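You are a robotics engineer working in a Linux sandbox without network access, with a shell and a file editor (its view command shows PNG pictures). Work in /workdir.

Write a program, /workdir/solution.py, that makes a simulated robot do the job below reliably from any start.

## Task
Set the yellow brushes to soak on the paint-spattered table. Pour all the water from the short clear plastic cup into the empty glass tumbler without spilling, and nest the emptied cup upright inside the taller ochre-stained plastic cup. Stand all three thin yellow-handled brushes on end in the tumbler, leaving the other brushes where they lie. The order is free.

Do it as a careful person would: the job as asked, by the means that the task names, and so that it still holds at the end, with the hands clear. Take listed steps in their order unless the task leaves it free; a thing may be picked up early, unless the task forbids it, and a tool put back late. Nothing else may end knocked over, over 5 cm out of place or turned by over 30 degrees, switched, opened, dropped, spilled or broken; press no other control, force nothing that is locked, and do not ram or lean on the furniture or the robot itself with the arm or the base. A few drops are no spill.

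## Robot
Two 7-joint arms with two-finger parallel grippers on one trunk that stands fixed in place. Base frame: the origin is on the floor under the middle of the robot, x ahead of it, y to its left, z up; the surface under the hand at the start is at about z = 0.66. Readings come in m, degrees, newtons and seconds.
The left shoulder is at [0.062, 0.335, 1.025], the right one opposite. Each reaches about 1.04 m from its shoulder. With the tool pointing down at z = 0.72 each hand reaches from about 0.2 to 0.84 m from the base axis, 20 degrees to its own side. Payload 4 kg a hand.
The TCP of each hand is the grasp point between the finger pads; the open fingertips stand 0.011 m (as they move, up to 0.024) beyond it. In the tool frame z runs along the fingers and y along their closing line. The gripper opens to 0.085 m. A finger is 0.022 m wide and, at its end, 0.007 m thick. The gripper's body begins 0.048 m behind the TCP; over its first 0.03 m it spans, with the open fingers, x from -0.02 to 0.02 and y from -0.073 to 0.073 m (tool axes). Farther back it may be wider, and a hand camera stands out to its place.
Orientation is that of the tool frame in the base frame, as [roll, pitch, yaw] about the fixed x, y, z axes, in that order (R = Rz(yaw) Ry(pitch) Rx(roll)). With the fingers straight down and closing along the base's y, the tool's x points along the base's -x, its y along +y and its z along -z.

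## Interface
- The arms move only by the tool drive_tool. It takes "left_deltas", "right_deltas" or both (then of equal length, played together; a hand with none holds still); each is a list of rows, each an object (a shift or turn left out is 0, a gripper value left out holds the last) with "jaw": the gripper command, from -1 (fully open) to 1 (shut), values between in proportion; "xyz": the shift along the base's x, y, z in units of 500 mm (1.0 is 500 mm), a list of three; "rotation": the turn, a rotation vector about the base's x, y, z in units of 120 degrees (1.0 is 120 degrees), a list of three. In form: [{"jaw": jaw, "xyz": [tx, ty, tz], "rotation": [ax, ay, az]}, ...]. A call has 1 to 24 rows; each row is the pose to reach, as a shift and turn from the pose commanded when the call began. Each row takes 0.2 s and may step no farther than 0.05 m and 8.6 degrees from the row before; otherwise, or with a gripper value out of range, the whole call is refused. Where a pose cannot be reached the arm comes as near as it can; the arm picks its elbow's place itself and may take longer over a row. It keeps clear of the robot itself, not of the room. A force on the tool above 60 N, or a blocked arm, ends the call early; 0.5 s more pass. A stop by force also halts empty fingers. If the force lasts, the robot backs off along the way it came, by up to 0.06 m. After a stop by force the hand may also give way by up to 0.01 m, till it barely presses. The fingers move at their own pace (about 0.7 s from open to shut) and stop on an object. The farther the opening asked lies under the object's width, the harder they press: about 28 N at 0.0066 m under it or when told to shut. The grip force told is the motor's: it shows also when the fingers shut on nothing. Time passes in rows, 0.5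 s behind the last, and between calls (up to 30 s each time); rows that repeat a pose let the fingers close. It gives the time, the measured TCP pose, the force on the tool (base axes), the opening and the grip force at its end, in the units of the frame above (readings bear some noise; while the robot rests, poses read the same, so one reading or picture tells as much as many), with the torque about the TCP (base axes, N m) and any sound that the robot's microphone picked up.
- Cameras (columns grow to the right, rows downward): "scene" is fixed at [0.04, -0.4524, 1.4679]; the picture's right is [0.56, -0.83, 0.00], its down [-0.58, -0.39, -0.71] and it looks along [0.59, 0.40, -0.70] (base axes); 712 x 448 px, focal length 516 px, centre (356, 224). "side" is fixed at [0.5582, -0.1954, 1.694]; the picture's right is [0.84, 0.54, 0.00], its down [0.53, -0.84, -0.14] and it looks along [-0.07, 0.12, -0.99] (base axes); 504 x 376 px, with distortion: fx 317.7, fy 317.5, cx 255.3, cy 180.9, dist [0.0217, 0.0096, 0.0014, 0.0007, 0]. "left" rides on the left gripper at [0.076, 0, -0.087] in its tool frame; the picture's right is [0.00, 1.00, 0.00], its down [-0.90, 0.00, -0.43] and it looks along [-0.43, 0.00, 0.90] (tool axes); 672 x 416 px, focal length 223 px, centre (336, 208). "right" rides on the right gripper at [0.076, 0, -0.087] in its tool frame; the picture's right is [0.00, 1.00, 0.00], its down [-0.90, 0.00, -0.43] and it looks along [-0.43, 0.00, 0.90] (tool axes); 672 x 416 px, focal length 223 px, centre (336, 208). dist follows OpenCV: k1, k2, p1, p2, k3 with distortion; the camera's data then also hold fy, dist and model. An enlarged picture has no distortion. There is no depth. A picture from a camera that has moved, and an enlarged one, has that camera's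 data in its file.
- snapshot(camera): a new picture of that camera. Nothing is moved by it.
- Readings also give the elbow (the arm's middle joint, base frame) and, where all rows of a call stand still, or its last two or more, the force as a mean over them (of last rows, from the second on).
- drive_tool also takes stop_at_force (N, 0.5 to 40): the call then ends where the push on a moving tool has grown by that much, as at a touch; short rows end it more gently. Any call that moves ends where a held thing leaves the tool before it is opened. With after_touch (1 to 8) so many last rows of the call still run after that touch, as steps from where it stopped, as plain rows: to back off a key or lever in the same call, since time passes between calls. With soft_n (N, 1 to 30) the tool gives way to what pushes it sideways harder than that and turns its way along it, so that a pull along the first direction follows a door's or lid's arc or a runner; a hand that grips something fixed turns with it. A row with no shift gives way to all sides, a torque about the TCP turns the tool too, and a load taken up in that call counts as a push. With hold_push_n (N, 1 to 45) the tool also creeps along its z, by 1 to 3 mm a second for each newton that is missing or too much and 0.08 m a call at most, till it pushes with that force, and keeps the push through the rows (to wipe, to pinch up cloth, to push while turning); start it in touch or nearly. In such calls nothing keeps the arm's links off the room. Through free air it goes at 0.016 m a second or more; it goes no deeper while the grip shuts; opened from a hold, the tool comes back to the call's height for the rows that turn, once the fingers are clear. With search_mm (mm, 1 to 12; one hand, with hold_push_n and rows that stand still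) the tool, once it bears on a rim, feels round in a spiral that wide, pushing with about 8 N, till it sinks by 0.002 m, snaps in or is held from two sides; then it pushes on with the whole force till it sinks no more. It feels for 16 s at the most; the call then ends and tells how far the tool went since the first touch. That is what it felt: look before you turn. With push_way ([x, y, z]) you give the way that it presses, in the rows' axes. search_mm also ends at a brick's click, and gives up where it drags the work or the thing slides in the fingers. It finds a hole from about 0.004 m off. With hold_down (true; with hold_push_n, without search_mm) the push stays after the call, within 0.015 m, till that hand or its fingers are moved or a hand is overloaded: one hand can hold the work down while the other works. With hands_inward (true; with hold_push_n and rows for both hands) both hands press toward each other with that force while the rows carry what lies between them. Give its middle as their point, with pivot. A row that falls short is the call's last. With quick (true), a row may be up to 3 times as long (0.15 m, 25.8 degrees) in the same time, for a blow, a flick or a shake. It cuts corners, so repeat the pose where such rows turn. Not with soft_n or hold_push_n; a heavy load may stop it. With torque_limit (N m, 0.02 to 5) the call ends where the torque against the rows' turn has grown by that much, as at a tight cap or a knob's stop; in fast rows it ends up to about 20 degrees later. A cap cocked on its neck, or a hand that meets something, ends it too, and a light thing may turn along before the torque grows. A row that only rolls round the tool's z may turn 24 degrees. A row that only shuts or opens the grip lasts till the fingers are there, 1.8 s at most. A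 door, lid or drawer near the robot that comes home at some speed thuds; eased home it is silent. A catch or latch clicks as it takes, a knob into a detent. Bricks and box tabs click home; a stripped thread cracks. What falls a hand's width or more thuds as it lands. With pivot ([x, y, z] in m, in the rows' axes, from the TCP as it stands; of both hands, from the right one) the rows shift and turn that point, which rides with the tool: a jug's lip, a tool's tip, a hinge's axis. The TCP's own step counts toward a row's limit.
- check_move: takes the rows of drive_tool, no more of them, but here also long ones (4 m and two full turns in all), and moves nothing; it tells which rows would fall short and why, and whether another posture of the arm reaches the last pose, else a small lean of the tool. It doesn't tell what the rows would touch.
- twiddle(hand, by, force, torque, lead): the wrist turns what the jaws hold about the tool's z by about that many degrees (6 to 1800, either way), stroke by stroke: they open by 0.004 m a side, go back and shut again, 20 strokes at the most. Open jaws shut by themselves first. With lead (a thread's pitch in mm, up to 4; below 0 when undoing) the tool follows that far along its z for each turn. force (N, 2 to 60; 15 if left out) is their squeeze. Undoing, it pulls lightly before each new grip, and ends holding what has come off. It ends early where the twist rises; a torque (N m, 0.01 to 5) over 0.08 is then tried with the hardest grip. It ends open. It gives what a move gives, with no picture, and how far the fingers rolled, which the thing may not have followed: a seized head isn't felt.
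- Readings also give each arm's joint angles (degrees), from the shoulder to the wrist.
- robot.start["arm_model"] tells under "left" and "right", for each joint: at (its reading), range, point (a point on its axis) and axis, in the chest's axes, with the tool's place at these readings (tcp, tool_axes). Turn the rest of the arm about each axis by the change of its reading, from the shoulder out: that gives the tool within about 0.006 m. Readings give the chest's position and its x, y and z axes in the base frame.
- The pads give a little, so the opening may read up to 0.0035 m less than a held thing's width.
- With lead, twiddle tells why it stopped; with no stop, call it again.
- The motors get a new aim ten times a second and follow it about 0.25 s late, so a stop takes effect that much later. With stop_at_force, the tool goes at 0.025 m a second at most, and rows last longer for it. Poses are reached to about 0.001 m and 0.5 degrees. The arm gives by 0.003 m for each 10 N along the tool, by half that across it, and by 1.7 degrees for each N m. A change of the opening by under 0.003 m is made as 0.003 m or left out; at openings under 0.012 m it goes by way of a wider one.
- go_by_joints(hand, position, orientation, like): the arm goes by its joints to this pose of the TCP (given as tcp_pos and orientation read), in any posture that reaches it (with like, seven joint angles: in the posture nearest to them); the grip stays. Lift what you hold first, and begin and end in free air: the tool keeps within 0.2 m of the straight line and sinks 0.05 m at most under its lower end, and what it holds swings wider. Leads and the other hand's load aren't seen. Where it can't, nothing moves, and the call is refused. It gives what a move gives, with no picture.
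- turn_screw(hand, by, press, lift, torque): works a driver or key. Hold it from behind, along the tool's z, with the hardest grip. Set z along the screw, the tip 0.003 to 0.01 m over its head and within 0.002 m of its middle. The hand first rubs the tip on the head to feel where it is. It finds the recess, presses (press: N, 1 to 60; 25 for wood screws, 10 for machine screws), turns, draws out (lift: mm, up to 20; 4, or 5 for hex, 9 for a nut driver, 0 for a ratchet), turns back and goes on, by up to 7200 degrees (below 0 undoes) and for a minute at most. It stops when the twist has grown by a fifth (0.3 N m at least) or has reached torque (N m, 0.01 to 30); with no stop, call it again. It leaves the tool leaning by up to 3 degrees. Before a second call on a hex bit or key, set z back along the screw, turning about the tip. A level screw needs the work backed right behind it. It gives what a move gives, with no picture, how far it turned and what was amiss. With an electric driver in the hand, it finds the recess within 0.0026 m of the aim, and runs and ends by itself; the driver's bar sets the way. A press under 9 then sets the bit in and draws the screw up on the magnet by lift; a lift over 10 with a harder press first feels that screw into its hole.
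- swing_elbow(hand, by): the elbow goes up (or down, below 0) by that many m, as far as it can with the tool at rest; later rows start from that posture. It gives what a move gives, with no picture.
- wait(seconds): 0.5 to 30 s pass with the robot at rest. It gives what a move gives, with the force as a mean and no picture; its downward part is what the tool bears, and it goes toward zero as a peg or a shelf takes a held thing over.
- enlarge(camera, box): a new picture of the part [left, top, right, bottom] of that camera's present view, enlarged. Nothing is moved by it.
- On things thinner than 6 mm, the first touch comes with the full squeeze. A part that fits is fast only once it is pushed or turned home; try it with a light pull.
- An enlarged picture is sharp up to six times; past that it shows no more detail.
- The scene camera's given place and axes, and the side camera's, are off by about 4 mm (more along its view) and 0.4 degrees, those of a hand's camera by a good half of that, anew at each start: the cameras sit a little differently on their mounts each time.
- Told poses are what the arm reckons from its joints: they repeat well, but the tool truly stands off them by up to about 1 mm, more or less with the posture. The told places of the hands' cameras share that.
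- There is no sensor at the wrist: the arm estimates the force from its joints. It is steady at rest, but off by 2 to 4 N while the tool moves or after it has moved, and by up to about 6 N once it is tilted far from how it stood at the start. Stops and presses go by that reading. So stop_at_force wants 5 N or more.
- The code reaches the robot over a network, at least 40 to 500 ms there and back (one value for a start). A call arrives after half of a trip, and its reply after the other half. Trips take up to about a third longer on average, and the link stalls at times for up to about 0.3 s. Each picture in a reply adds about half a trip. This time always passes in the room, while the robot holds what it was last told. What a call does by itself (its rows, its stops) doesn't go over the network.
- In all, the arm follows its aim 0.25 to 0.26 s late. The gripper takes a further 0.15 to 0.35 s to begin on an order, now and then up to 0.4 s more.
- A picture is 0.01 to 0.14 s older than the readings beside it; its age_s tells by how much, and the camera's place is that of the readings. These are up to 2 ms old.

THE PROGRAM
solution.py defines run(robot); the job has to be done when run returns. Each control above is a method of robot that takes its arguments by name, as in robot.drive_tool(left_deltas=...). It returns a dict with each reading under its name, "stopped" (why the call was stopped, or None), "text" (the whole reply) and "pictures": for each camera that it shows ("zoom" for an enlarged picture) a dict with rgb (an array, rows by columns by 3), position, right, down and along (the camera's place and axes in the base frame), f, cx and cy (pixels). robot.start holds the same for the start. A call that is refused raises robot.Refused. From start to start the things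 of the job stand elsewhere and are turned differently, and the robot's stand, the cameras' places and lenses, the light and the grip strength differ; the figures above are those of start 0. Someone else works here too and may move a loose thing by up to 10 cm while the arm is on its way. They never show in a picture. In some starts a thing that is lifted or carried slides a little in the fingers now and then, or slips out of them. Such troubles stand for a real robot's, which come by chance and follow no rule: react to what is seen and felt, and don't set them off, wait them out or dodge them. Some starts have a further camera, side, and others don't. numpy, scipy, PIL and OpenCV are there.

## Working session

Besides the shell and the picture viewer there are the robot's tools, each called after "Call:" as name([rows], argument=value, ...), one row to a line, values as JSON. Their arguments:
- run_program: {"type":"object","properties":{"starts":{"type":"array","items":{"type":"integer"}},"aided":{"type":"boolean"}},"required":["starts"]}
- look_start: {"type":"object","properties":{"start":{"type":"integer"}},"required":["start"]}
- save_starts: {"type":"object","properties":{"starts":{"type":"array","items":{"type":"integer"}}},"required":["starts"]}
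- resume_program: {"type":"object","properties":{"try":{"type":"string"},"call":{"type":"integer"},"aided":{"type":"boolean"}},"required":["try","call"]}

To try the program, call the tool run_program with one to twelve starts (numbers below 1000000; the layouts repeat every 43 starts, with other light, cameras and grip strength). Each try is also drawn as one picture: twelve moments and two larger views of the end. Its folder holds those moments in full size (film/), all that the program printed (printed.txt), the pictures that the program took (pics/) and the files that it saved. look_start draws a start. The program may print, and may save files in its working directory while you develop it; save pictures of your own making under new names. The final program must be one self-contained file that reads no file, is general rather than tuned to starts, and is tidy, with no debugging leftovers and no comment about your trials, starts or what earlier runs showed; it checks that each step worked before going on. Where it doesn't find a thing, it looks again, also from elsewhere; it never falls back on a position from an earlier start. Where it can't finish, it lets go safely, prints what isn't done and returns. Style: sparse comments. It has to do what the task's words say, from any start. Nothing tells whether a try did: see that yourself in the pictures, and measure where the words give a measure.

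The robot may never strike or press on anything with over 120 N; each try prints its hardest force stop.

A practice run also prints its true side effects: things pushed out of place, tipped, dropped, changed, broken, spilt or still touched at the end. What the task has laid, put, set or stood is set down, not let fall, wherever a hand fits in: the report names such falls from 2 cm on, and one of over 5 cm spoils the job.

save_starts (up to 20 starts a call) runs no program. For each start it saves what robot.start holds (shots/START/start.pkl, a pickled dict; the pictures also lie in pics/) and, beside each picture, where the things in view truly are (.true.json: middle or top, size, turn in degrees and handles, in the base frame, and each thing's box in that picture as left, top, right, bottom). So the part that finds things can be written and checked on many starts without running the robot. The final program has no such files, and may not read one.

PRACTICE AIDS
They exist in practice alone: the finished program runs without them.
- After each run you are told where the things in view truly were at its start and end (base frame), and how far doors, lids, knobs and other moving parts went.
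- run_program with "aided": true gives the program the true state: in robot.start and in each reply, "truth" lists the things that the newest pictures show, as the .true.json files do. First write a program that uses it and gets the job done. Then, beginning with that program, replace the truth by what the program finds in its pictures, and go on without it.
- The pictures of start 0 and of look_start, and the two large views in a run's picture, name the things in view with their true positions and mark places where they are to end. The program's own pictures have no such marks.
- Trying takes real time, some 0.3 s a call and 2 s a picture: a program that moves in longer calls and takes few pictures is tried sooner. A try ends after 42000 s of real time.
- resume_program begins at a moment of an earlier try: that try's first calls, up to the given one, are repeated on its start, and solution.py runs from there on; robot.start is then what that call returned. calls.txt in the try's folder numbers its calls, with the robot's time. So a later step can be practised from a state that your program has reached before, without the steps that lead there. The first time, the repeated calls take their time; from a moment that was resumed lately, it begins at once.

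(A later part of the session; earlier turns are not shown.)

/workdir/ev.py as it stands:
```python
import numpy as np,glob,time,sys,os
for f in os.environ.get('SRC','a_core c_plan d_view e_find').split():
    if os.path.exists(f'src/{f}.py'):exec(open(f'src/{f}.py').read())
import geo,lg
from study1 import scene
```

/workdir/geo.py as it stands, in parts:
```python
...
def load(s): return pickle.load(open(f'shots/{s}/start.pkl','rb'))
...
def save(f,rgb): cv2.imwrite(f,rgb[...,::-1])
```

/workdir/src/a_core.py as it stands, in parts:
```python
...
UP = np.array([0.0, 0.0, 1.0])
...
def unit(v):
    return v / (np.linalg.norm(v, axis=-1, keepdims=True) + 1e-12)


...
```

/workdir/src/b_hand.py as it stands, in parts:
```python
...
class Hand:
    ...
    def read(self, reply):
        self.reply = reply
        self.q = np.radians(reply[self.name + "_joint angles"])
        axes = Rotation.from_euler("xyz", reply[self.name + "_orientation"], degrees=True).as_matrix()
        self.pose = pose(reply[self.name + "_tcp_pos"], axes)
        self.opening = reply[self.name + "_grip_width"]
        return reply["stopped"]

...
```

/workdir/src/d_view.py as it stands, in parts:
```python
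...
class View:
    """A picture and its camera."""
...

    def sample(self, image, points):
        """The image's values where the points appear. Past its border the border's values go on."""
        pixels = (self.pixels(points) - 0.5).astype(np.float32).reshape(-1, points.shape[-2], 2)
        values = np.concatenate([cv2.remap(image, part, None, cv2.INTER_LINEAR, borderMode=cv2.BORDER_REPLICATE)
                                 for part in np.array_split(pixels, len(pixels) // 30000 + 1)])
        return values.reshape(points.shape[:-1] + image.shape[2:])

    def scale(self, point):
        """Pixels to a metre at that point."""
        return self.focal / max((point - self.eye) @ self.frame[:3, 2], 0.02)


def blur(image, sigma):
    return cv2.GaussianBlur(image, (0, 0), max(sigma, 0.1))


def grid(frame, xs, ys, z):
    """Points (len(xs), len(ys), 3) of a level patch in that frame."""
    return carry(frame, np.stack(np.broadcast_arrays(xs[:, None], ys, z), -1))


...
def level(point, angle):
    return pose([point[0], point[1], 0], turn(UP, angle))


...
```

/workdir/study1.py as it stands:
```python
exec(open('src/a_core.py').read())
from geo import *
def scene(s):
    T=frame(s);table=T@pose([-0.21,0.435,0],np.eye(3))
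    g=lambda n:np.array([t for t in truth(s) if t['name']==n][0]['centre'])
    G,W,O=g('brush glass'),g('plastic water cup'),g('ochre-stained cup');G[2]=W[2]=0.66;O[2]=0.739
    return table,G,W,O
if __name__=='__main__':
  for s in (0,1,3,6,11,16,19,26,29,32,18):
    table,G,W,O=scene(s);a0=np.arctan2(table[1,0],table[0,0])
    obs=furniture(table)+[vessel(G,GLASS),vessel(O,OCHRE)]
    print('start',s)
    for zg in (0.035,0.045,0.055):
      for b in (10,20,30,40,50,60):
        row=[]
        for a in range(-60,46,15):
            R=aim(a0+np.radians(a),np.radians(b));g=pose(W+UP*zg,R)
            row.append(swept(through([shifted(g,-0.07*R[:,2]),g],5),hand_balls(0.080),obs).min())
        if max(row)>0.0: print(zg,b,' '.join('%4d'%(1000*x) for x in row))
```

View /workdir/v/a.png

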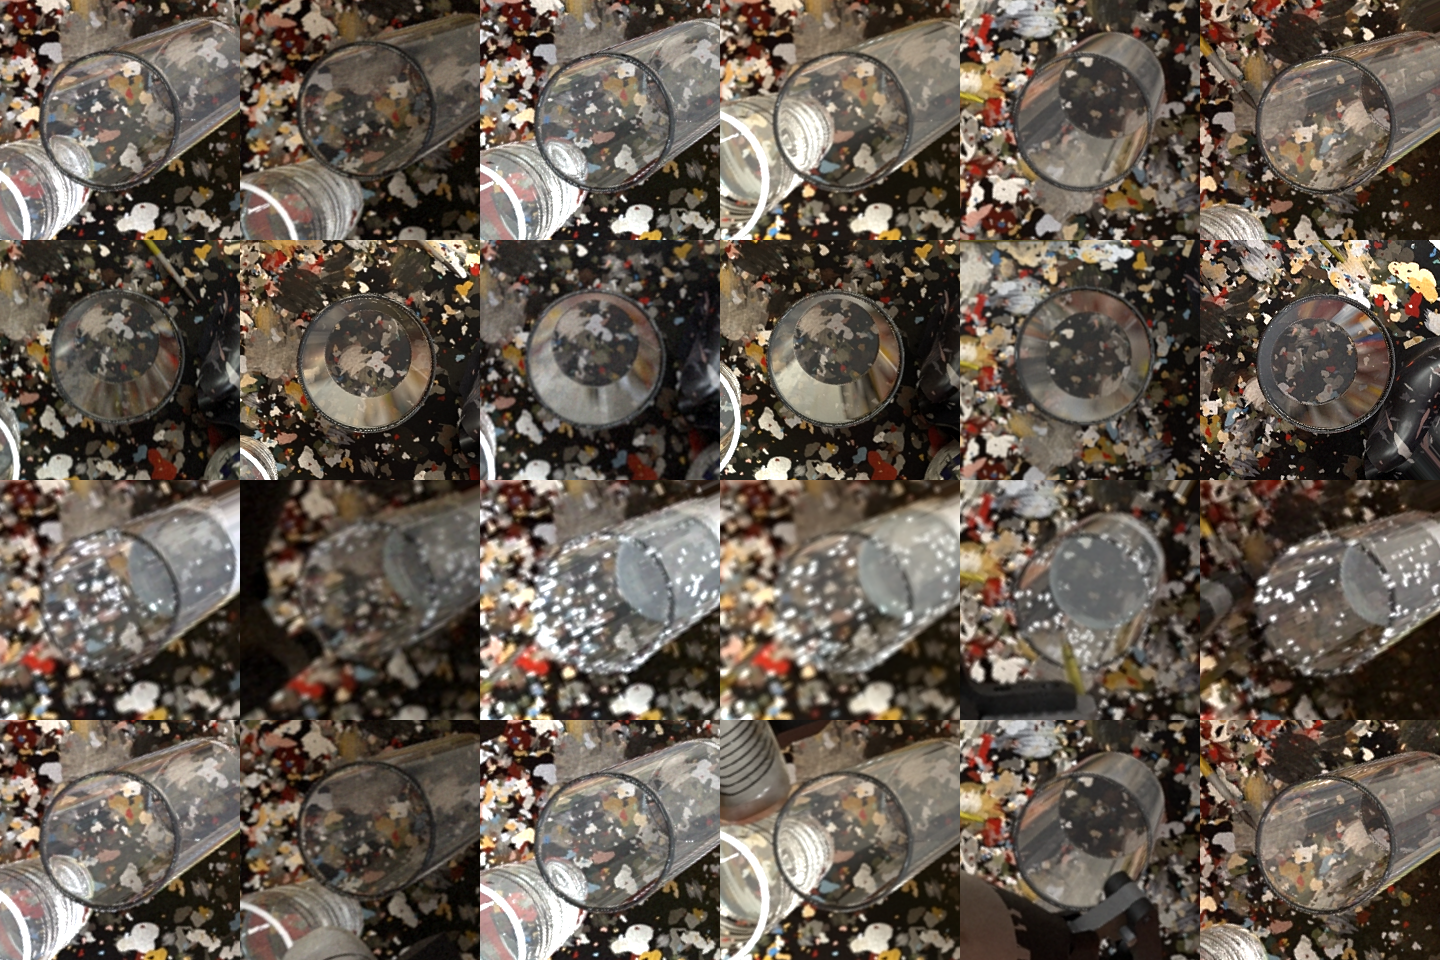

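```bash
cd /workdir && python3 - <<'E'
s=open('src/d_view.py').read()
old=s[s.index("    def sample(self, image, points):"):s.index("    def scale(")]
new='''    def sample(self, image, points):
        return lookup(image, self.pixels(points))

    def tracer(self, point):
        """Gives a function that rates curves near the point, from 1 on a thin bright line to -1 on a dark one."""
        sigma = max(0.8, 0.0009 * self.scale(point))
        smooth = blur(self.grey, sigma)
        xx, xy, yy = (cv2.Sobel(smooth, -1, *order) * sigma ** 2 / 4 for order in ((2, 0), (1, 1), (0, 2)))
        ridges = np.dstack([xx - yy, 2 * xy, xx + yy]) / (np.sqrt(2 * xx ** 2 + 4 * xy ** 2 + 2 * yy ** 2) + 0.03)[..., None]
        ridges[[0, -1]] = ridges[:, [0, -1]] = 0

        def rate(curves):
            pixels = self.pixels(curves).astype(np.float32)
            x, y = np.moveaxis(unit(np.roll(pixels, 1, -2) - np.roll(pixels, -1, -2)), -1, 0)
            a, b, c = np.moveaxis(lookup(ridges, pixels), -1, 0)
            return (0.7 * (a * (x * x - y * y) + b * 2 * x * y) - 0.3 * c).mean(-1)
        return rate

'''
s=s.replace(old,new)
s=s.replace('''def blur(image''','''def lookup(image, pixels):
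    """The image's values at these pixels. Past its border the border's values go on."""
    rows = (pixels - 0.5).astype(np.float32).reshape(-1, pixels.shape[-2], 2)
    values = [cv2.remap(image, part, None, cv2.INTER_LINEAR, borderMode=cv2.BORDER_REPLICATE)
              for part in np.array_split(rows, len(rows) // 30000 + 1)]
    return np.concatenate(values).reshape(pixels.shape[:-1] + image.shape[2:])


def blur(image''')
open('src/d_view.py','w').write(s)
E
cat > src/e_find.py <<'E'


# ---------------------------------------------------------------- vessels

def circle(radius, count=64):
    angles = np.arange(count) * 2 * np.pi / count
    return radius * np.c_[np.cos(angles), np.sin(angles), np.zeros(count)]


def find_rim(view, middles, radius, sign):
    """The best level rim round any of these points: its middle and its rating. The sign is 1 for a white one."""
    rate = view.tracer(middles.mean(0))
    ratings = np.concatenate([sign * rate(part[:, None] + circle(radius, 40))
                              for part in np.array_split(middles, len(middles) // 5000 + 1)])
    steps = np.arange(-3, 4) * 0.0005
    near = (middles[np.argsort(ratings)[-30:], None] + grid(np.eye(4), steps, steps, 0).reshape(-1, 3)).reshape(-1, 3)
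    ratings = sign * rate(near[:, None] + circle(radius, 96))
    return near[np.argmax(ratings)], ratings.max()
E
cat > t5.py <<'E'
from ev import *
import collections
name,z,r,sg={'g':('brush glass',0.76,0.0335,-1),'c':('plastic water cup',0.7375,0.036,1),'o':('ochre-stained cup',0.852,0.041,1)}[sys.argv[1]]
if len(sys.argv)>3:r=float(sys.argv[3])
tags=sys.argv[2].split(',');R=collections.defaultdict(list)
for run in sorted(glob.glob('runs/011_*')):
    s=int(run.split('start')[1]);L=lg.log(run[5:]);table,G,W,O=scene(s);P={'g':G,'c':W,'o':O}[sys.argv[1]].copy();P[2]=z
    for tag in tags:
        E=[e for e in L if e['tag']==tag]
        if not E:continue
        v=View(lg.cam(E[-1]));a=np.arange(-0.11,0.11,0.002);M=grid(level(P,0.3),a+0.0007,a+0.0005,z).reshape(-1,3)
        d=np.linalg.norm(M-P,axis=1);t=time.time()
        p,q=find_rim(v,M[d<0.012],r,sg);p2,q2=find_rim(v,M[d>0.02],r,sg)
        R[tag].append('%d:%.1f/%.2f/%.2f'%(s,1000*np.linalg.norm(p-P),q,q2))
for k in R:print(k,' '.join(R[k]))
print(time.time()-t)
E
python3 t5.py g Lg,sv2g,Lprecup,Lastride,Loverg,Ltilt,Lbabove,overg,sv1; python3 t5.py c Lg,sv2g,Lprecup,Lastride,precup,nearcup,astride,sv2;python3 t5.py o Lprenest,Lnested,prenest,above,nested,sv2
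```

```text
Lg 10:1.8/0.52/0.28 11:0.7/0.54/0.26 12:4.2/0.52/0.50 2:6.0/0.55/0.30 28:1.2/0.43/0.23 3:2.3/0.51/0.47 4:2.0/0.52/0.31 5:6.2/0.51/0.27 6:5.2/0.53/0.31 7:2.7/0.49/0.31 8:5.0/0.36/0.24 9:5.0/0.56/0.24
sv2g 10:3.3/0.42/0.25 11:4.1/0.31/0.23 12:6.7/0.26/0.27 2:0.4/0.22/0.21 28:2.5/0.49/0.23 3:4.4/0.27/0.23 4:2.1/0.23/0.30 5:2.6/0.42/0.19 6:2.0/0.25/0.20 7:2.0/0.38/0.19 8:0.6/0.32/0.24 9:3.8/0.20/0.22
Lprecup 10:1.8/0.55/0.32 11:0.6/0.57/0.28 12:4.1/0.51/0.48 2:5.7/0.54/0.28 28:1.6/0.37/0.23 3:2.3/0.49/0.45 4:1.8/0.52/0.30 5:6.1/0.51/0.19 6:5.3/0.53/0.31 7:2.9/0.48/0.30 8:4.7/0.33/0.24 9:5.0/0.57/0.25
Lastride 10:1.8/0.53/0.28 11:0.6/0.48/0.22 12:4.1/0.52/0.37 2:5.7/0.53/0.28 28:1.2/0.42/0.22 3:2.3/0.49/0.33 4:1.8/0.52/0.30 5:6.1/0.49/0.21 6:5.2/0.53/0.31 7:2.7/0.47/0.23 8:4.7/0.33/0.24 9:5.0/0.55/0.25
Loverg 10:1.8/0.49/0.21 11:0.7/0.49/0.25 12:4.1/0.45/0.29 2:6.4/0.10/0.21 28:2.1/0.22/0.24 3:2.0/0.48/0.24 4:2.2/0.48/0.28 5:6.2/0.48/0.25 6:5.2/0.49/0.30 7:2.9/0.47/0.24 8:5.9/0.27/0.22 9:5.6/0.46/0.24
Ltilt 10:5.5/0.24/0.21 11:4.8/0.18/0.22 12:11.3/0.13/0.31 2:6.2/0.19/0.33 28:5.3/0.16/0.22 3:11.8/0.17/0.25 4:12.0/0.16/0.32 5:13.3/0.16/0.23 6:2.6/0.24/0.32 7:8.0/0.25/0.21 8:12.8/0.18/0.23 9:10.8/0.16/0.25
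Lbabove 10:6.2/0.12/0.22 11:13.5/0.13/0.20 12:11.0/0.14/0.22 2:5.8/0.24/0.23 28:13.0/0.12/0.22 3:12.7/0.13/0.23 4:2.2/0.20/0.21 5:10.5/0.16/0.20 6:7.9/0.13/0.20 7:7.9/0.15/0.22 9:10.3/0.18/0.22
overg 10:5.2/0.24/0.29 11:3.4/0.25/0.32 12:3.5/0.25/0.25 2:3.1/0.19/0.25 28:4.5/0.29/0.24 3:1.4/0.14/0.30 4:12.0/0.12/0.25 5:3.0/0.28/0.30 6:8.4/0.15/0.25 7:11.1/0.11/0.23 8:3.6/0.25/0.23 9:3.9/0.25/0.26
sv1 10:2.5/0.23/0.24 11:2.6/0.19/0.46 12:3.8/-0.00/0.19 2:7.2/0.14/0.33 28:3.8/-0.00/0.19 3:4.0/0.20/0.22 4:3.3/0.16/0.16 5:9.8/0.16/0.40 6:3.8/-0.00/0.17 7:3.8/-0.00/0.13 8:2.2/0.09/0.21 9:6.0/0.20/0.17
0.06083798408508301
Lg 10:1.7/0.57/0.27 11:1.6/0.61/0.23 12:6.0/0.45/0.27 2:7.2/0.59/0.27 28:1.8/0.57/0.22 3:3.6/0.48/0.23 4:1.8/0.60/0.24 5:5.7/0.63/0.23 6:3.7/0.61/0.20 7:3.7/0.59/0.27 8:4.5/0.65/0.27 9:4.7/0.59/0.24
sv2g 10:4.1/0.31/0.32 11:2.2/0.40/0.33 12:5.8/0.66/0.24 2:2.4/0.65/0.29 28:2.4/0.42/0.22 3:2.0/0.65/0.24 4:2.5/0.57/0.28 5:2.6/0.36/0.22 6:0.1/0.62/0.36 7:3.4/0.30/0.24 8:1.2/0.62/0.36 9:5.8/0.65/0.23
Lprecup 10:1.6/0.43/0.28 11:1.6/0.37/0.22 12:6.0/0.44/0.27 2:7.2/0.58/0.27 28:1.9/0.41/0.20 3:3.6/0.48/0.23 4:1.8/0.61/0.24 5:6.5/0.25/0.24 6:3.7/0.49/0.21 7:4.2/0.46/0.23 8:5.3/0.46/0.25 9:4.7/0.59/0.24
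Lastride 10:1.7/0.41/0.27 11:2.1/0.37/0.24 12:5.5/0.34/0.28 2:6.8/0.42/0.28 28:3.0/0.35/0.19 3:3.3/0.41/0.22 4:1.8/0.43/0.23 5:6.1/0.28/0.23 6:3.7/0.44/0.22 7:4.7/0.34/0.21 8:4.9/0.39/0.28 9:4.7/0.50/0.25
precup 10:2.2/0.54/0.26 11:3.1/0.63/0.30 12:3.2/0.63/0.23 2:3.6/0.57/0.26 28:2.0/0.44/0.24 3:2.8/0.63/0.25 4:2.4/0.63/0.27 5:3.9/0.50/0.29 6:1.0/0.62/0.24 7:2.7/0.59/0.25 8:2.0/0.61/0.26 9:3.3/0.63/0.27
nearcup 10:1.8/0.39/0.28 11:3.1/0.56/0.27 12:3.1/0.56/0.30 2:4.9/0.31/0.25 28:2.3/0.36/0.24 3:3.3/0.52/0.27 4:2.9/0.56/0.27 5:4.1/0.42/0.27 6:1.4/0.56/0.29 7:2.3/0.48/0.32 8:2.2/0.59/0.25 9:2.9/0.56/0.40
astride 10:1.4/0.36/0.23 11:4.4/0.47/0.26 12:3.4/0.54/0.22 2:10.3/0.25/0.19 28:1.1/0.34/0.27 3:6.0/0.30/0.20 4:4.8/0.49/0.23 5:7.2/0.34/0.24 6:1.4/0.55/0.24 7:2.0/0.44/0.31 8:1.9/0.63/0.22 9:2.9/0.54/0.29
sv2 10:4.2/0.42/0.30 11:2.3/0.38/0.27 12:5.8/0.64/0.21 2:2.4/0.62/0.23 28:2.2/0.45/0.21 3:2.0/0.60/0.20 4:2.5/0.52/0.25 5:2.6/0.34/0.20 6:0.9/0.56/0.27 7:4.0/0.32/0.21 8:1.2/0.58/0.33 9:5.8/0.62/0.22
0.062448740005493164
Lprenest 10:1.5/0.57/0.28 11:1.0/0.59/0.28 12:10.0/0.42/0.28 2:8.7/0.58/0.24 28:2.2/0.38/0.18 3:5.6/0.51/0.28 4:2.2/0.58/0.28 5:6.7/0.63/0.25 6:5.4/0.61/0.26 7:4.3/0.58/0.22 8:9.8/0.64/0.22 9:4.5/0.60/0.27
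Lnested 10:2.3/0.46/0.22 11:1.2/0.62/0.27 12:9.4/0.41/0.19 2:9.1/0.56/0.23 28:12.8/0.35/0.19 3:11.7/0.49/0.22 4:1.4/0.63/0.20 5:7.5/0.45/0.26 6:5.9/0.47/0.19 7:5.8/0.49/0.24 9:5.5/0.64/0.22
prenest 10:9.7/0.45/0.25 11:6.6/0.30/0.26 12:8.5/0.37/0.33 2:4.4/0.41/0.26 28:7.9/0.62/0.29 3:8.8/0.40/0.26 4:2.5/0.55/0.27 5:5.7/0.42/0.27 6:2.8/0.57/0.28 7:3.9/0.50/0.29 8:6.2/0.51/0.26 9:4.8/0.44/0.29
above 10:7.0/0.62/0.29 11:2.7/0.63/0.36 12:6.9/0.56/0.21 2:1.9/0.61/0.30 28:7.1/0.62/0.27 3:5.5/0.52/0.24 4:0.4/0.65/0.22 5:3.9/0.56/0.31 6:1.1/0.64/0.28 7:2.8/0.61/0.27 8:11.3/0.16/0.28 9:2.7/0.64/0.23
nested 10:3.1/0.62/0.23 11:3.4/0.61/0.23 12:2.8/0.62/0.15 2:6.0/0.58/0.21 28:6.4/0.60/0.22 3:4.4/0.57/0.20 4:3.5/0.61/0.19 5:5.1/0.61/0.18 6:2.8/0.66/0.21 7:2.4/0.64/0.17 9:3.8/0.61/0.19
sv2 10:10.8/0.02/0.25 11:3.8/0.00/0.00 12:11.1/0.18/0.15 2:8.7/0.64/0.18 28:3.0/0.55/0.17 3:5.6/0.14/0.16 4:9.1/0.15/0.23 5:3.8/0.00/0.11 6:4.2/0.14/0.17 7:4.6/0.50/0.16 8:3.9/0.40/0.23 9:10.0/0.17/0.20
0.07474684715270996
```

```bash
cd /workdir && cat > t4.py <<'E'
from ev import *
rows=[]
for s in (2,5,10,11,28,7):
    L=lg.log(f'011_start{s}');G=scene(s)[1];row=[]
    for tag,k in(('back',0),('bsva',0),('Lbin',0),('endz',0)):
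        v=View(lg.cam([e for e in L if e['tag']==tag][k]))
        o=v.sample(v.rgb,grid(level(G,0),np.arange(-0.06,0.06,0.0005),np.arange(-0.06,0.06,0.0005),0.76))
        if tag!='back':row.append(np.clip(o*1.6,0,255))
        print(s,tag,round(v.scale(G+0.1*UP)),end='; ')
    rows.append(np.vstack(row))
geo.save('v/a.png',np.hstack(rows).astype(np.uint8))
E
python3 t4.py
```

```text
2 back 1972; 2 bsva 1122; 2 Lbin 1129; 2 endz 1334; 5 back 2526; 5 bsva 1401; 5 Lbin 1131; 5 endz 1299; 10 back 2683; 10 bsva 1609; 10 Lbin 1136; 10 endz 1269; 11 back 2514; 11 bsva 2076; 11 Lbin 1137; 11 endz 1277; 28 back 2221; 28 bsva 1146; 28 Lbin 1242; 28 endz 1236; 7 back 1974; 7 bsva 1105; 7 Lbin 1159; 7 endz 1212; 
```

View /workdir/v/a.png

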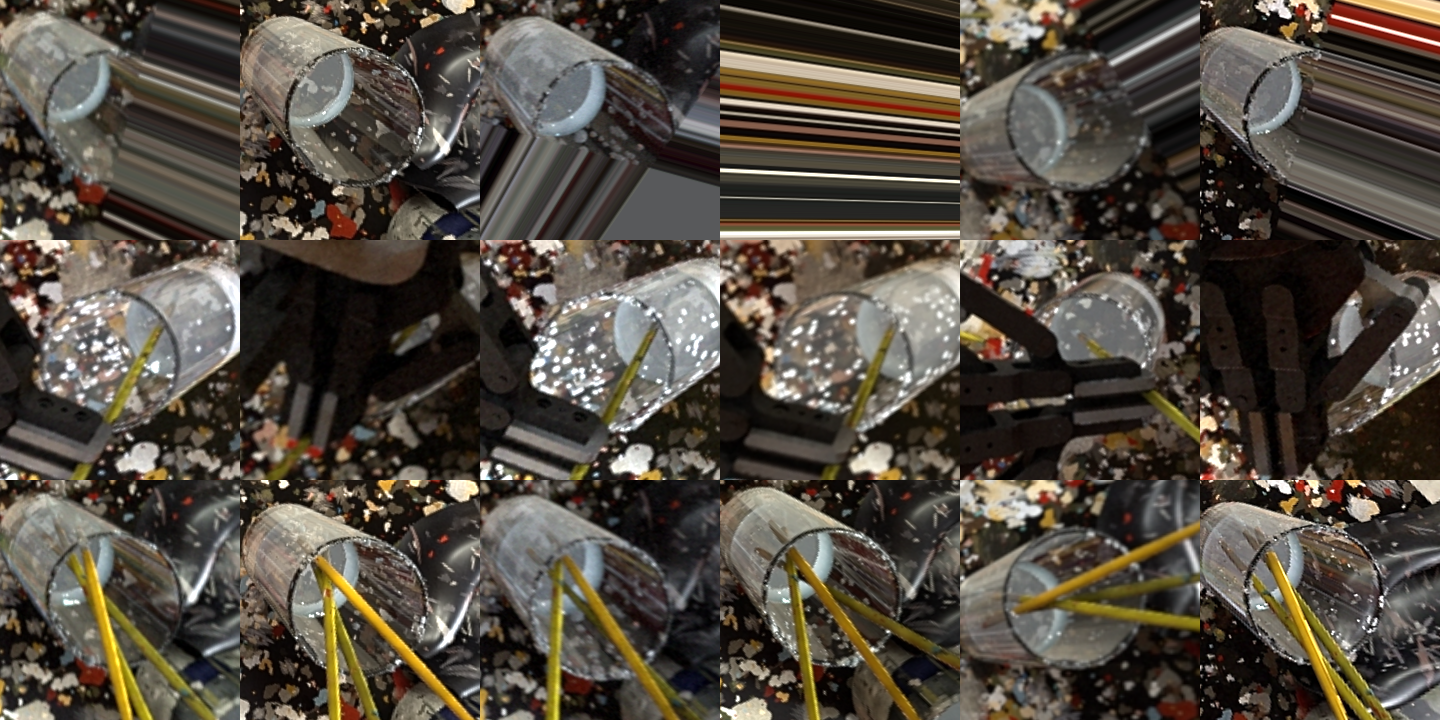

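```bash
cd /workdir && cat > t6.py <<'E'
from ev import *
import collections,pickle
def outline(view,P,grow):
    d=(view.eye-P);a=np.arctan2(d[1],d[0]);h=np.linspace(0.005,0.095,16)
    arc=lambda A,r,z:np.c_[r*np.cos(A),r*np.sin(A),np.full(len(A),z)]
    t=np.linspace(-1.4,1.4,14)
    rr=0.0305+0.004*h/0.1+grow
    sides=[np.c_[rr*np.cos(a+s*np.pi/2),rr*np.sin(a+s*np.pi/2),h] for s in(1,-1)]
    return np.vstack(sides+[arc(a+t,0.0305+grow,0.002),arc(a+np.pi+t,0.0345+grow,0.1)])
def feats(v,M):
    P=M.mean(0);sc=v.scale(P+0.05*UP)
    k=max(1,int(round(0.002*sc)))|1
    D=blur(cv2.erode(blur(v.grey,0.7),np.ones((k,k),np.uint8)),0.7)
    rate=v.tracer(P+0.1*UP)
    f1=-rate(M[:,None]+circle(0.0335,48)+0.1*UP)
    out=[f1]
    for g in(0.002,0.004):
        d=np.tanh((v.sample(D,M[:,None]+outline(v,P,-g-0.001))-v.sample(D,M[:,None]+outline(v,P,g-0.001)))/0.3)
        out+=[d[:,:32].mean(1),d[:,32:46].mean(1),d[:,46:].mean(1)]
    return np.stack(out,1)
R=collections.defaultdict(list)
for run in sorted(glob.glob('runs/011_*')):
    s=int(run.split('start')[1]);L=lg.log(run[5:]);table,G,W,O=scene(s)
    for tag in 'Lg sv2g Lprecup Loverg Lbabove Lstood endz'.split():
        for e in [e for e in L if e['tag']==tag][:2]:
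            v=View(lg.cam(e));a=np.arange(-0.1,0.1,0.0015);M=grid(level(G,0.3),a,a,0.66).reshape(-1,3)
            R[tag].append((s,M-G,feats(v,M).astype(np.float32)))
pickle.dump(R,open('/tmp/f.pkl','wb'))
E
python3 t6.py; cat > t7.py <<'E'
import pickle,numpy as np
R=pickle.load(open('/tmp/f.pkl','rb'))
for w in([1,0,0,0,0,0,0],[0,1,0,0,0,0,0],[0,.5,.25,.25,0,0,0],[0,0,0,0,.5,.25,.25],[1,.3,.1,.1,.3,.1,.1]):
  print(w)
  for k in R:
    o=[]
    for s,M,f in R[k]:
        q=f@np.array(w);d=np.linalg.norm(M,axis=1);o.append((q[d<0.011].max(),q[d>0.02].max()))
    o=np.array(o);print('  %8s true min %.2f mean %.2f  false mean %.2f max %.2f  margin min %.2f  wins %d/%d'%(k,o[:,0].min(),o[:,0].mean(),o[:,1].mean(),o[:,1].max(),(o[:,0]-o[:,1]).min(),(o[:,0]>o[:,1]).sum(),len(o)))
E
python3 t7.py
```

```text
[1, 0, 0, 0, 0, 0, 0]
        Lg true min 0.31 mean 0.43  false mean 0.27 max 0.46  margin min -0.05  wins 11/12
      sv2g true min 0.19 mean 0.26  false mean 0.22 max 0.25  margin min -0.05  wins 7/12
   Lprecup true min 0.28 mean 0.43  false mean 0.25 max 0.43  margin min -0.05  wins 11/12
    Loverg true min 0.09 mean 0.35  false mean 0.22 max 0.25  margin min -0.13  wins 11/12
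   Lbabove true min 0.07 mean 0.14  false mean 0.20 max 0.23  margin min -0.12  wins 2/22
    Lstood true min 0.09 mean 0.15  false mean 0.22 max 0.26  margin min -0.16  wins 1/22
      endz true min 0.11 mean 0.16  false mean 0.26 max 0.37  margin min -0.22  wins 1/11
[0, 1, 0, 0, 0, 0, 0]
        Lg true min 0.67 mean 0.84  false mean 0.70 max 0.89  margin min -0.12  wins 10/12
      sv2g true min 0.29 mean 0.48  false mean 0.76 max 0.85  margin min -0.44  wins 0/12
   Lprecup true min 0.55 mean 0.82  false mean 0.75 max 0.94  margin min -0.27  wins 9/12
    Loverg true min 0.37 mean 0.73  false mean 0.71 max 0.92  margin min -0.44  wins 8/12
   Lbabove true min 0.27 mean 0.86  false mean 0.80 max 0.94  margin min -0.21  wins 15/22
    Lstood true min 0.53 mean 0.83  false mean 0.74 max 0.98  margin min -0.18  wins 16/22
      endz true min 0.88 mean 0.94  false mean 0.68 max 0.82  margin min 0.06  wins 11/11
[0, 0.5, 0.25, 0.25, 0, 0, 0]
        Lg true min 0.60 mean 0.77  false mean 0.44 max 0.56  margin min 0.07  wins 12/12
      sv2g true min 0.26 mean 0.41  false mean 0.49 max 0.63  margin min -0.21  wins 2/12
   Lprecup true min 0.56 mean 0.76  false mean 0.47 max 0.57  margin min -0.01  wins 11/12
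    Loverg true min 0.24 mean 0.63  false mean 0.44 max 0.50  margin min -0.22  wins 11/12
   Lbabove true min 0.22 mean 0.69  false mean 0.52 max 0.63  margin min -0.14  wins 20/22
    Lstood true min 0.42 mean 0.72  false mean 0.45 max 0.55  margin min -0.03  wins 21/22
      endz true min 0.59 mean 0.71  false mean 0.41 max 0.50  margin min 0.18  wins 11/11
[0, 0, 0, 0, 0.5, 0.25, 0.25]
        Lg true min 0.68 mean 0.83  false mean 0.54 max 0.62  margin min 0.08  wins 12/12
      sv2g true min 0.36 mean 0.53  false mean 0.59 max 0.69  margin min -0.27  wins 3/12
   Lprecup true min 0.67 mean 0.81  false mean 0.56 max 0.62  margin min 0.09  wins 12/12
    Loverg true min 0.25 mean 0.67  false mean 0.54 max 0.61  margin min -0.30  wins 10/12
   Lbabove true min 0.29 mean 0.76  false mean 0.63 max 0.69  margin min -0.14  wins 21/22
    Lstood true min 0.52 mean 0.80  false mean 0.55 max 0.62  margin min 0.00  wins 22/22
      endz true min 0.66 mean 0.81  false mean 0.48 max 0.55  margin min 0.13  wins 11/11
[1, 0.3, 0.1, 0.1, 0.3, 0.1, 0.1]
        Lg true min 0.99 mean 1.14  false mean 0.57 max 0.65  margin min 0.40  wins 12/12
      sv2g true min 0.47 mean 0.54  false mean 0.60 max 0.74  margin min -0.18  wins 2/12
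   Lprecup true min 0.86 mean 1.11  false mean 0.60 max 0.67  margin min 0.28  wins 12/12
    Loverg true min 0.29 mean 0.91  false mean 0.57 max 0.66  margin min -0.38  wins 11/12
   Lbabove true min 0.28 mean 0.79  false mean 0.68 max 0.81  margin min -0.11  wins 19/22
    Lstood true min 0.53 mean 0.80  false mean 0.60 max 0.66  margin min -0.03  wins 21/22
      endz true min 0.74 mean 0.91  false mean 0.47 max 0.54  margin min 0.28  wins 11/11
```

```bash
cd /workdir && ls && wc -l src/* && cat src/a_core.py
```

```text
__pycache__
dbg.py
ev.py
geo.py
kin.py
lg.py
mk.sh
mock.py
mont.py
ov.py
pics
runs
shots
solution.py
src
start0
study1.py
study2.py
study3.py
t1.py
t2.py
t3.py
t4.py
t5.py
t6.py
t7.py
tab.py
v
  234 src/a_core.py
  158 src/b_hand.py
   64 src/c_plan.py
  114 src/d_view.py
   35 src/devlib.py
   18 src/e_find.py
   63 src/x1.py
  181 src/x2.py
  867 total
"""Pour the cup into the tumbler, nest the cup, and stand the yellow brushes in the water."""
import itertools

import cv2
import numpy as np
from scipy import ndimage, optimize
from scipy.spatial.transform import Rotation

UP = np.array([0.0, 0.0, 1.0])
TABLE_Z = 0.66
# Vessels: foot radius, rim radius, height.
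CUP = (0.025, 0.037, 0.078)
GLASS = (0.031, 0.035, 0.100)
OCHRE = (0.029, 0.042, 0.113)
OCHRE_RIM_Z = 0.852
OPEN = 0.085


class Failed(Exception):
    pass


# ---------------------------------------------------------------- poses

def unit(v):
    return v / (np.linalg.norm(v, axis=-1, keepdims=True) + 1e-12)


def heading(angle):
    return np.array([np.cos(angle), np.sin(angle), 0.0])


def turn(axis, angle):
    """Rotation matrices about a unit axis, for one angle or an array of them."""
    k = np.cross(np.eye(3), axis)
    angle = np.asarray(angle, float)[..., None, None]
    return np.eye(3) + np.sin(angle) * k + (1 - np.cos(angle)) * (k @ k)


def pose(point, axes):
    point, axes = np.asarray(point, float), np.asarray(axes, float)
    out = np.zeros(np.broadcast_shapes(point.shape[:-1], axes.shape[:-2]) + (4, 4))
    out[..., :3, :3], out[..., :3, 3], out[..., 3, 3] = axes, point, 1
    return out


def aim(azimuth, pitch):
    """Tool axes that point along the azimuth, pitched down, with the camera uppermost."""
    return turn(UP, azimuth) @ turn([0, 1, 0], pitch) @ np.array([[0, 0, 1], [0, -1, 0], [1, 0, 0]])


def shifted(frame, by):
    out = frame.copy()
    out[..., :3, 3] += by
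    return out


def carry(frame, points):
    """Points (n, 3) given in one or many frames, in those frames' parent."""
    return points @ np.swapaxes(frame[..., :3, :3], -1, -2) + frame[..., None, :3, 3]


def rotvec(matrix):
    return Rotation.from_matrix(matrix.reshape(-1, 3, 3)).as_rotvec().reshape(matrix.shape[:-1])


def gap(a, b):
    """Shift and rotation vector that lead from pose a to pose b."""
    return b[..., :3, 3] - a[..., :3, 3], rotvec(b[..., :3, :3] @ np.swapaxes(a[..., :3, :3], -1, -2))


def line(a, b, steps):
    """Poses on the straight way from a (left out) to b."""
    shift, spin = gap(a, b)
    t = np.arange(1, steps + 1)[:, None] / steps
    return pose(a[:3, 3] + t * shift, Rotation.from_rotvec(t * spin).as_matrix() @ a[:3, :3])


def through(poses, steps):
    return np.concatenate([poses[0][None]] + [line(a, b, steps) for a, b in zip(poses, poses[1:])])


# ---------------------------------------------------------------- shapes

def tip_depth(opening):
    """How far the fingertips stand beyond the TCP."""
    return 0.93 * np.sqrt(0.0572 ** 2 - (opening / 2 - 0.005) ** 2) - 0.029


def hand_balls(opening):
    """Balls (x, y, z, radius) that cover the hand and wrist, in the tool frame."""
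    h, tip = opening / 2, tip_depth(opening)
    low, high = np.array([0, h + 0.018, tip - 0.052, 0.019]), np.array([0, 0.052 + 0.05 * h, -0.07 - 0.4 * h, 0.02])
    side = [(s * x, h + y, tip - z, r) for s in (-1, 1) for x, y, z, r in
            ((0.0075, 0.0035, 0.0035, 0.005), (0.007, 0.005, 0.015, 0.006), (0.005, 0.007, 0.029, 0.008))]
    side += [low, (low + high) / 2, high, (0, 0.018, -0.078, 0.028), (-0.042, 0.008, -0.1, 0.021),
             (-0.042, 0.008, -0.116, 0.021), (0.06, 0.025, -0.162, 0.034)]
    middle = [(0.079, 0, -0.103, 0.026), (0, 0, -0.108, 0.044), (0, 0, -0.14, 0.052), (0, 0, -0.18, 0.058),
              (0, 0, -0.22, 0.06), (0, 0, -0.26, 0.064), (0, 0, -0.31, 0.082)]
    return np.vstack([side, np.array(side) * [1, -1, 1, 1], middle])


def vessel_balls(size):
    """Small balls over a vessel's wall; its frame lies at the middle of its foot."""
    foot, rim, height = size
    return np.array([(*((foot + t * (rim - foot) - 0.002) * heading(a)[:2]), 0.002 + t * (height - 0.004), 0.002)
                     for t in (0, 0.33, 0.67, 1) for a in np.arange(12) * np.pi / 6])


def rod_balls(a, b, radius, count):
    return np.c_[np.linspace(a, b, count), np.full(count, radius)]


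def moved(frame, balls):
    return np.c_[carry(frame, balls[:, :3]), balls[:, 3]]


def box(frame, *bounds):
    bounds = np.reshape(bounds, (3, 2))
    middle, half = bounds.mean(1), np.diff(bounds)[:, 0] / 2

    def distance(p):
        d = np.abs((p - frame[:3, 3]) @ frame[:3, :3] - middle) - half
        return np.linalg.norm(np.maximum(d, 0), axis=-1) + np.minimum(d.max(-1), 0)
    return distance


def rod(a, b, radius):
    def distance(p):
        t = np.clip((p - a) @ (b - a) / ((b - a) @ (b - a)), 0, 1)
        return np.linalg.norm(p - a - t[..., None] * (b - a), axis=-1) - radius
    return distance


def vessel(foot_point, size):
    foot, rim, height = size

    def distance(p):
        p = p - foot_point
        out = np.hypot(p[..., 0], p[..., 1]) - foot - (rim - foot) * np.clip(p[..., 2] / height, 0, 1)
        above = p[..., 2] - height
        return np.hypot(np.maximum(out, 0), np.maximum(above, 0)) + np.minimum(np.maximum(out, above), 0)
    return distance


def furniture(table):
    """Keep-out zones round the table. Its frame lies at the free corner: x runs along the
    front edge toward the easel, and y points away from the wall."""
    def at(*p):
        return carry(table, np.array([p]))[0]
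    return [
        box(table, 0, 0.6, -0.48, 0, 0, TABLE_Z - 0.008),
        box(table, -0.005, 0.51, -0.48, -0.342, 0, 0.695),  # trays
        box(table, 0, 0.51, -0.48, -0.352, 0, 0.746),  # paint pots
        box(table, 0.286, 0.446, -0.44, -0.315, 0.739, 0.845),  # basket
        box(table, 0.256, 0.49, -0.455, -0.292, 0.842, 0.848),  # card
        rod(at(0.217, -0.34, 0.849), at(0.44, -0.39, 0.849), 0.005),  # brush on the card
        box(table, 0.365, 0.49, -0.145, 0.02, 0, 0.708),  # rag
        vessel(at(0.479, -0.145, TABLE_Z), (0.058, 0.058, 0.075)),  # mug
        box(table, -2, 2, -1, -0.479, 0, 3),  # wall
        box(table, -0.32, 0.19, -1, -0.44, 0.965, 3),  # panels
        box(table, 0.19, 1, -1, -0.433, 0.96, 3),
        box(table, 0.25, 1, -1, -0.433, 0.875, 3),
        rod(at(-0.045, -0.235, 0.5), at(-0.094, -0.404, 1.19), 0.025),  # maulstick
        box(table, 0.53, 1, -1, 2, 0, 0.77),  # easel
        box(table, 0.55, 1, -0.125, 2, 0, 1.0),
        box(table, 0.59, 1, -0.125, 2, 0, 1.8),
        box(table, -2, -0.46, -1, 0.7, 0, 0.9),  # workbench
        box(table, -2, -0.55, -1, 0.1, 0, 1.6),
    ]


def clearance(centres, radii, obstacles):
    """Least distance between balls and obstacles, over the last axis of the balls."""
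    return np.min([(distance(centres) - radii).min(-1) for distance in obstacles], axis=0)


def swept(poses, balls, obstacles):
    return clearance(carry(poses, balls[:, :3]), balls[:, 3], obstacles)


class Arm:
    """Kinematics for batches of postures."""

    def __init__(self, start, hand):
        model = start["arm_model"][hand]
        chest, origin = np.array(start["chest axes"]).T, np.array(start["chest position"])
        self.zero = np.radians(model["at"])
        self.limits = np.radians(model["range"]).T
        self.points = np.array(model["point"]) @ chest.T + origin
        self.axes = unit(np.array(model["axis"]) @ chest.T)
        tool_axes = Rotation.from_matrix(chest @ np.array(model["tool_axes"]).T).as_matrix()
        self.tool = pose(chest @ model["tcp"] + origin, tool_axes)

    def forward(self, q):
        """Tool pose, joint points and joint axes."""
        frame, points, axes = pose(np.zeros(q.shape[:-1] + (3,)), np.eye(3)), [], []
        for i, (point, axis) in enumerate(zip(self.points, self.axes)):
            points.append(frame[..., :3, :3] @ point + frame[..., :3, 3])
            axes.append(frame[..., :3, :3] @ axis)
            spin = turn(axis, q[..., i] - self.zero[i])
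            frame = frame @ pose(point - spin @ point, spin)
        return frame @ self.tool, np.stack(points, -2), np.stack(axes, -2)

    def solve(self, q, goal, rounds):
        """Least-squares steps toward the goal, as the arm itself takes them."""
        for _ in range(rounds):
            tool, points, axes = self.forward(q)
            jacobian = np.concatenate([np.cross(axes, tool[..., None, :3, 3] - points), axes], -1)
            error = np.concatenate(gap(tool, goal), -1)[..., None]
            square = np.swapaxes(jacobian, -1, -2) @ jacobian + 1e-4 * np.eye(6)
            step = (jacobian @ np.linalg.solve(square, error))[..., 0]
            q = q + step / np.maximum(1, np.abs(step).max(-1, keepdims=True) / 0.5)
        return q

    def follow(self, q, paths):
        """Postures (n, steps, 7) along the paths, and whether each path is reached throughout."""
        postures = []
        for k in range(paths.shape[1]):
            q = self.solve(q, paths[:, k], 3)
            postures.append(q)
        postures = np.stack(postures, 1)
        shift, spin = gap(self.forward(postures)[0], paths)
        return postures, (np.abs(shift).max((1, 2)) < 0.001) & (np.abs(spin).max((1, 2)) < 0.01)

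    def slack(self, q):
        return np.minimum(q - self.limits[0], self.limits[1] - q).min(-1)

    def links(self, q):
        """Ball centres along the upper arm and the forearm."""
        points = self.forward(q)[1]
        shoulder, elbow, wrist = (points[..., i, None, :] for i in (1, 3, 5))
        return np.concatenate([shoulder + np.linspace(0.4, 1, 5)[:, None] * (elbow - shoulder),
                               elbow + np.linspace(0.2, 0.8, 4)[:, None] * (wrist - elbow)], -2)
```

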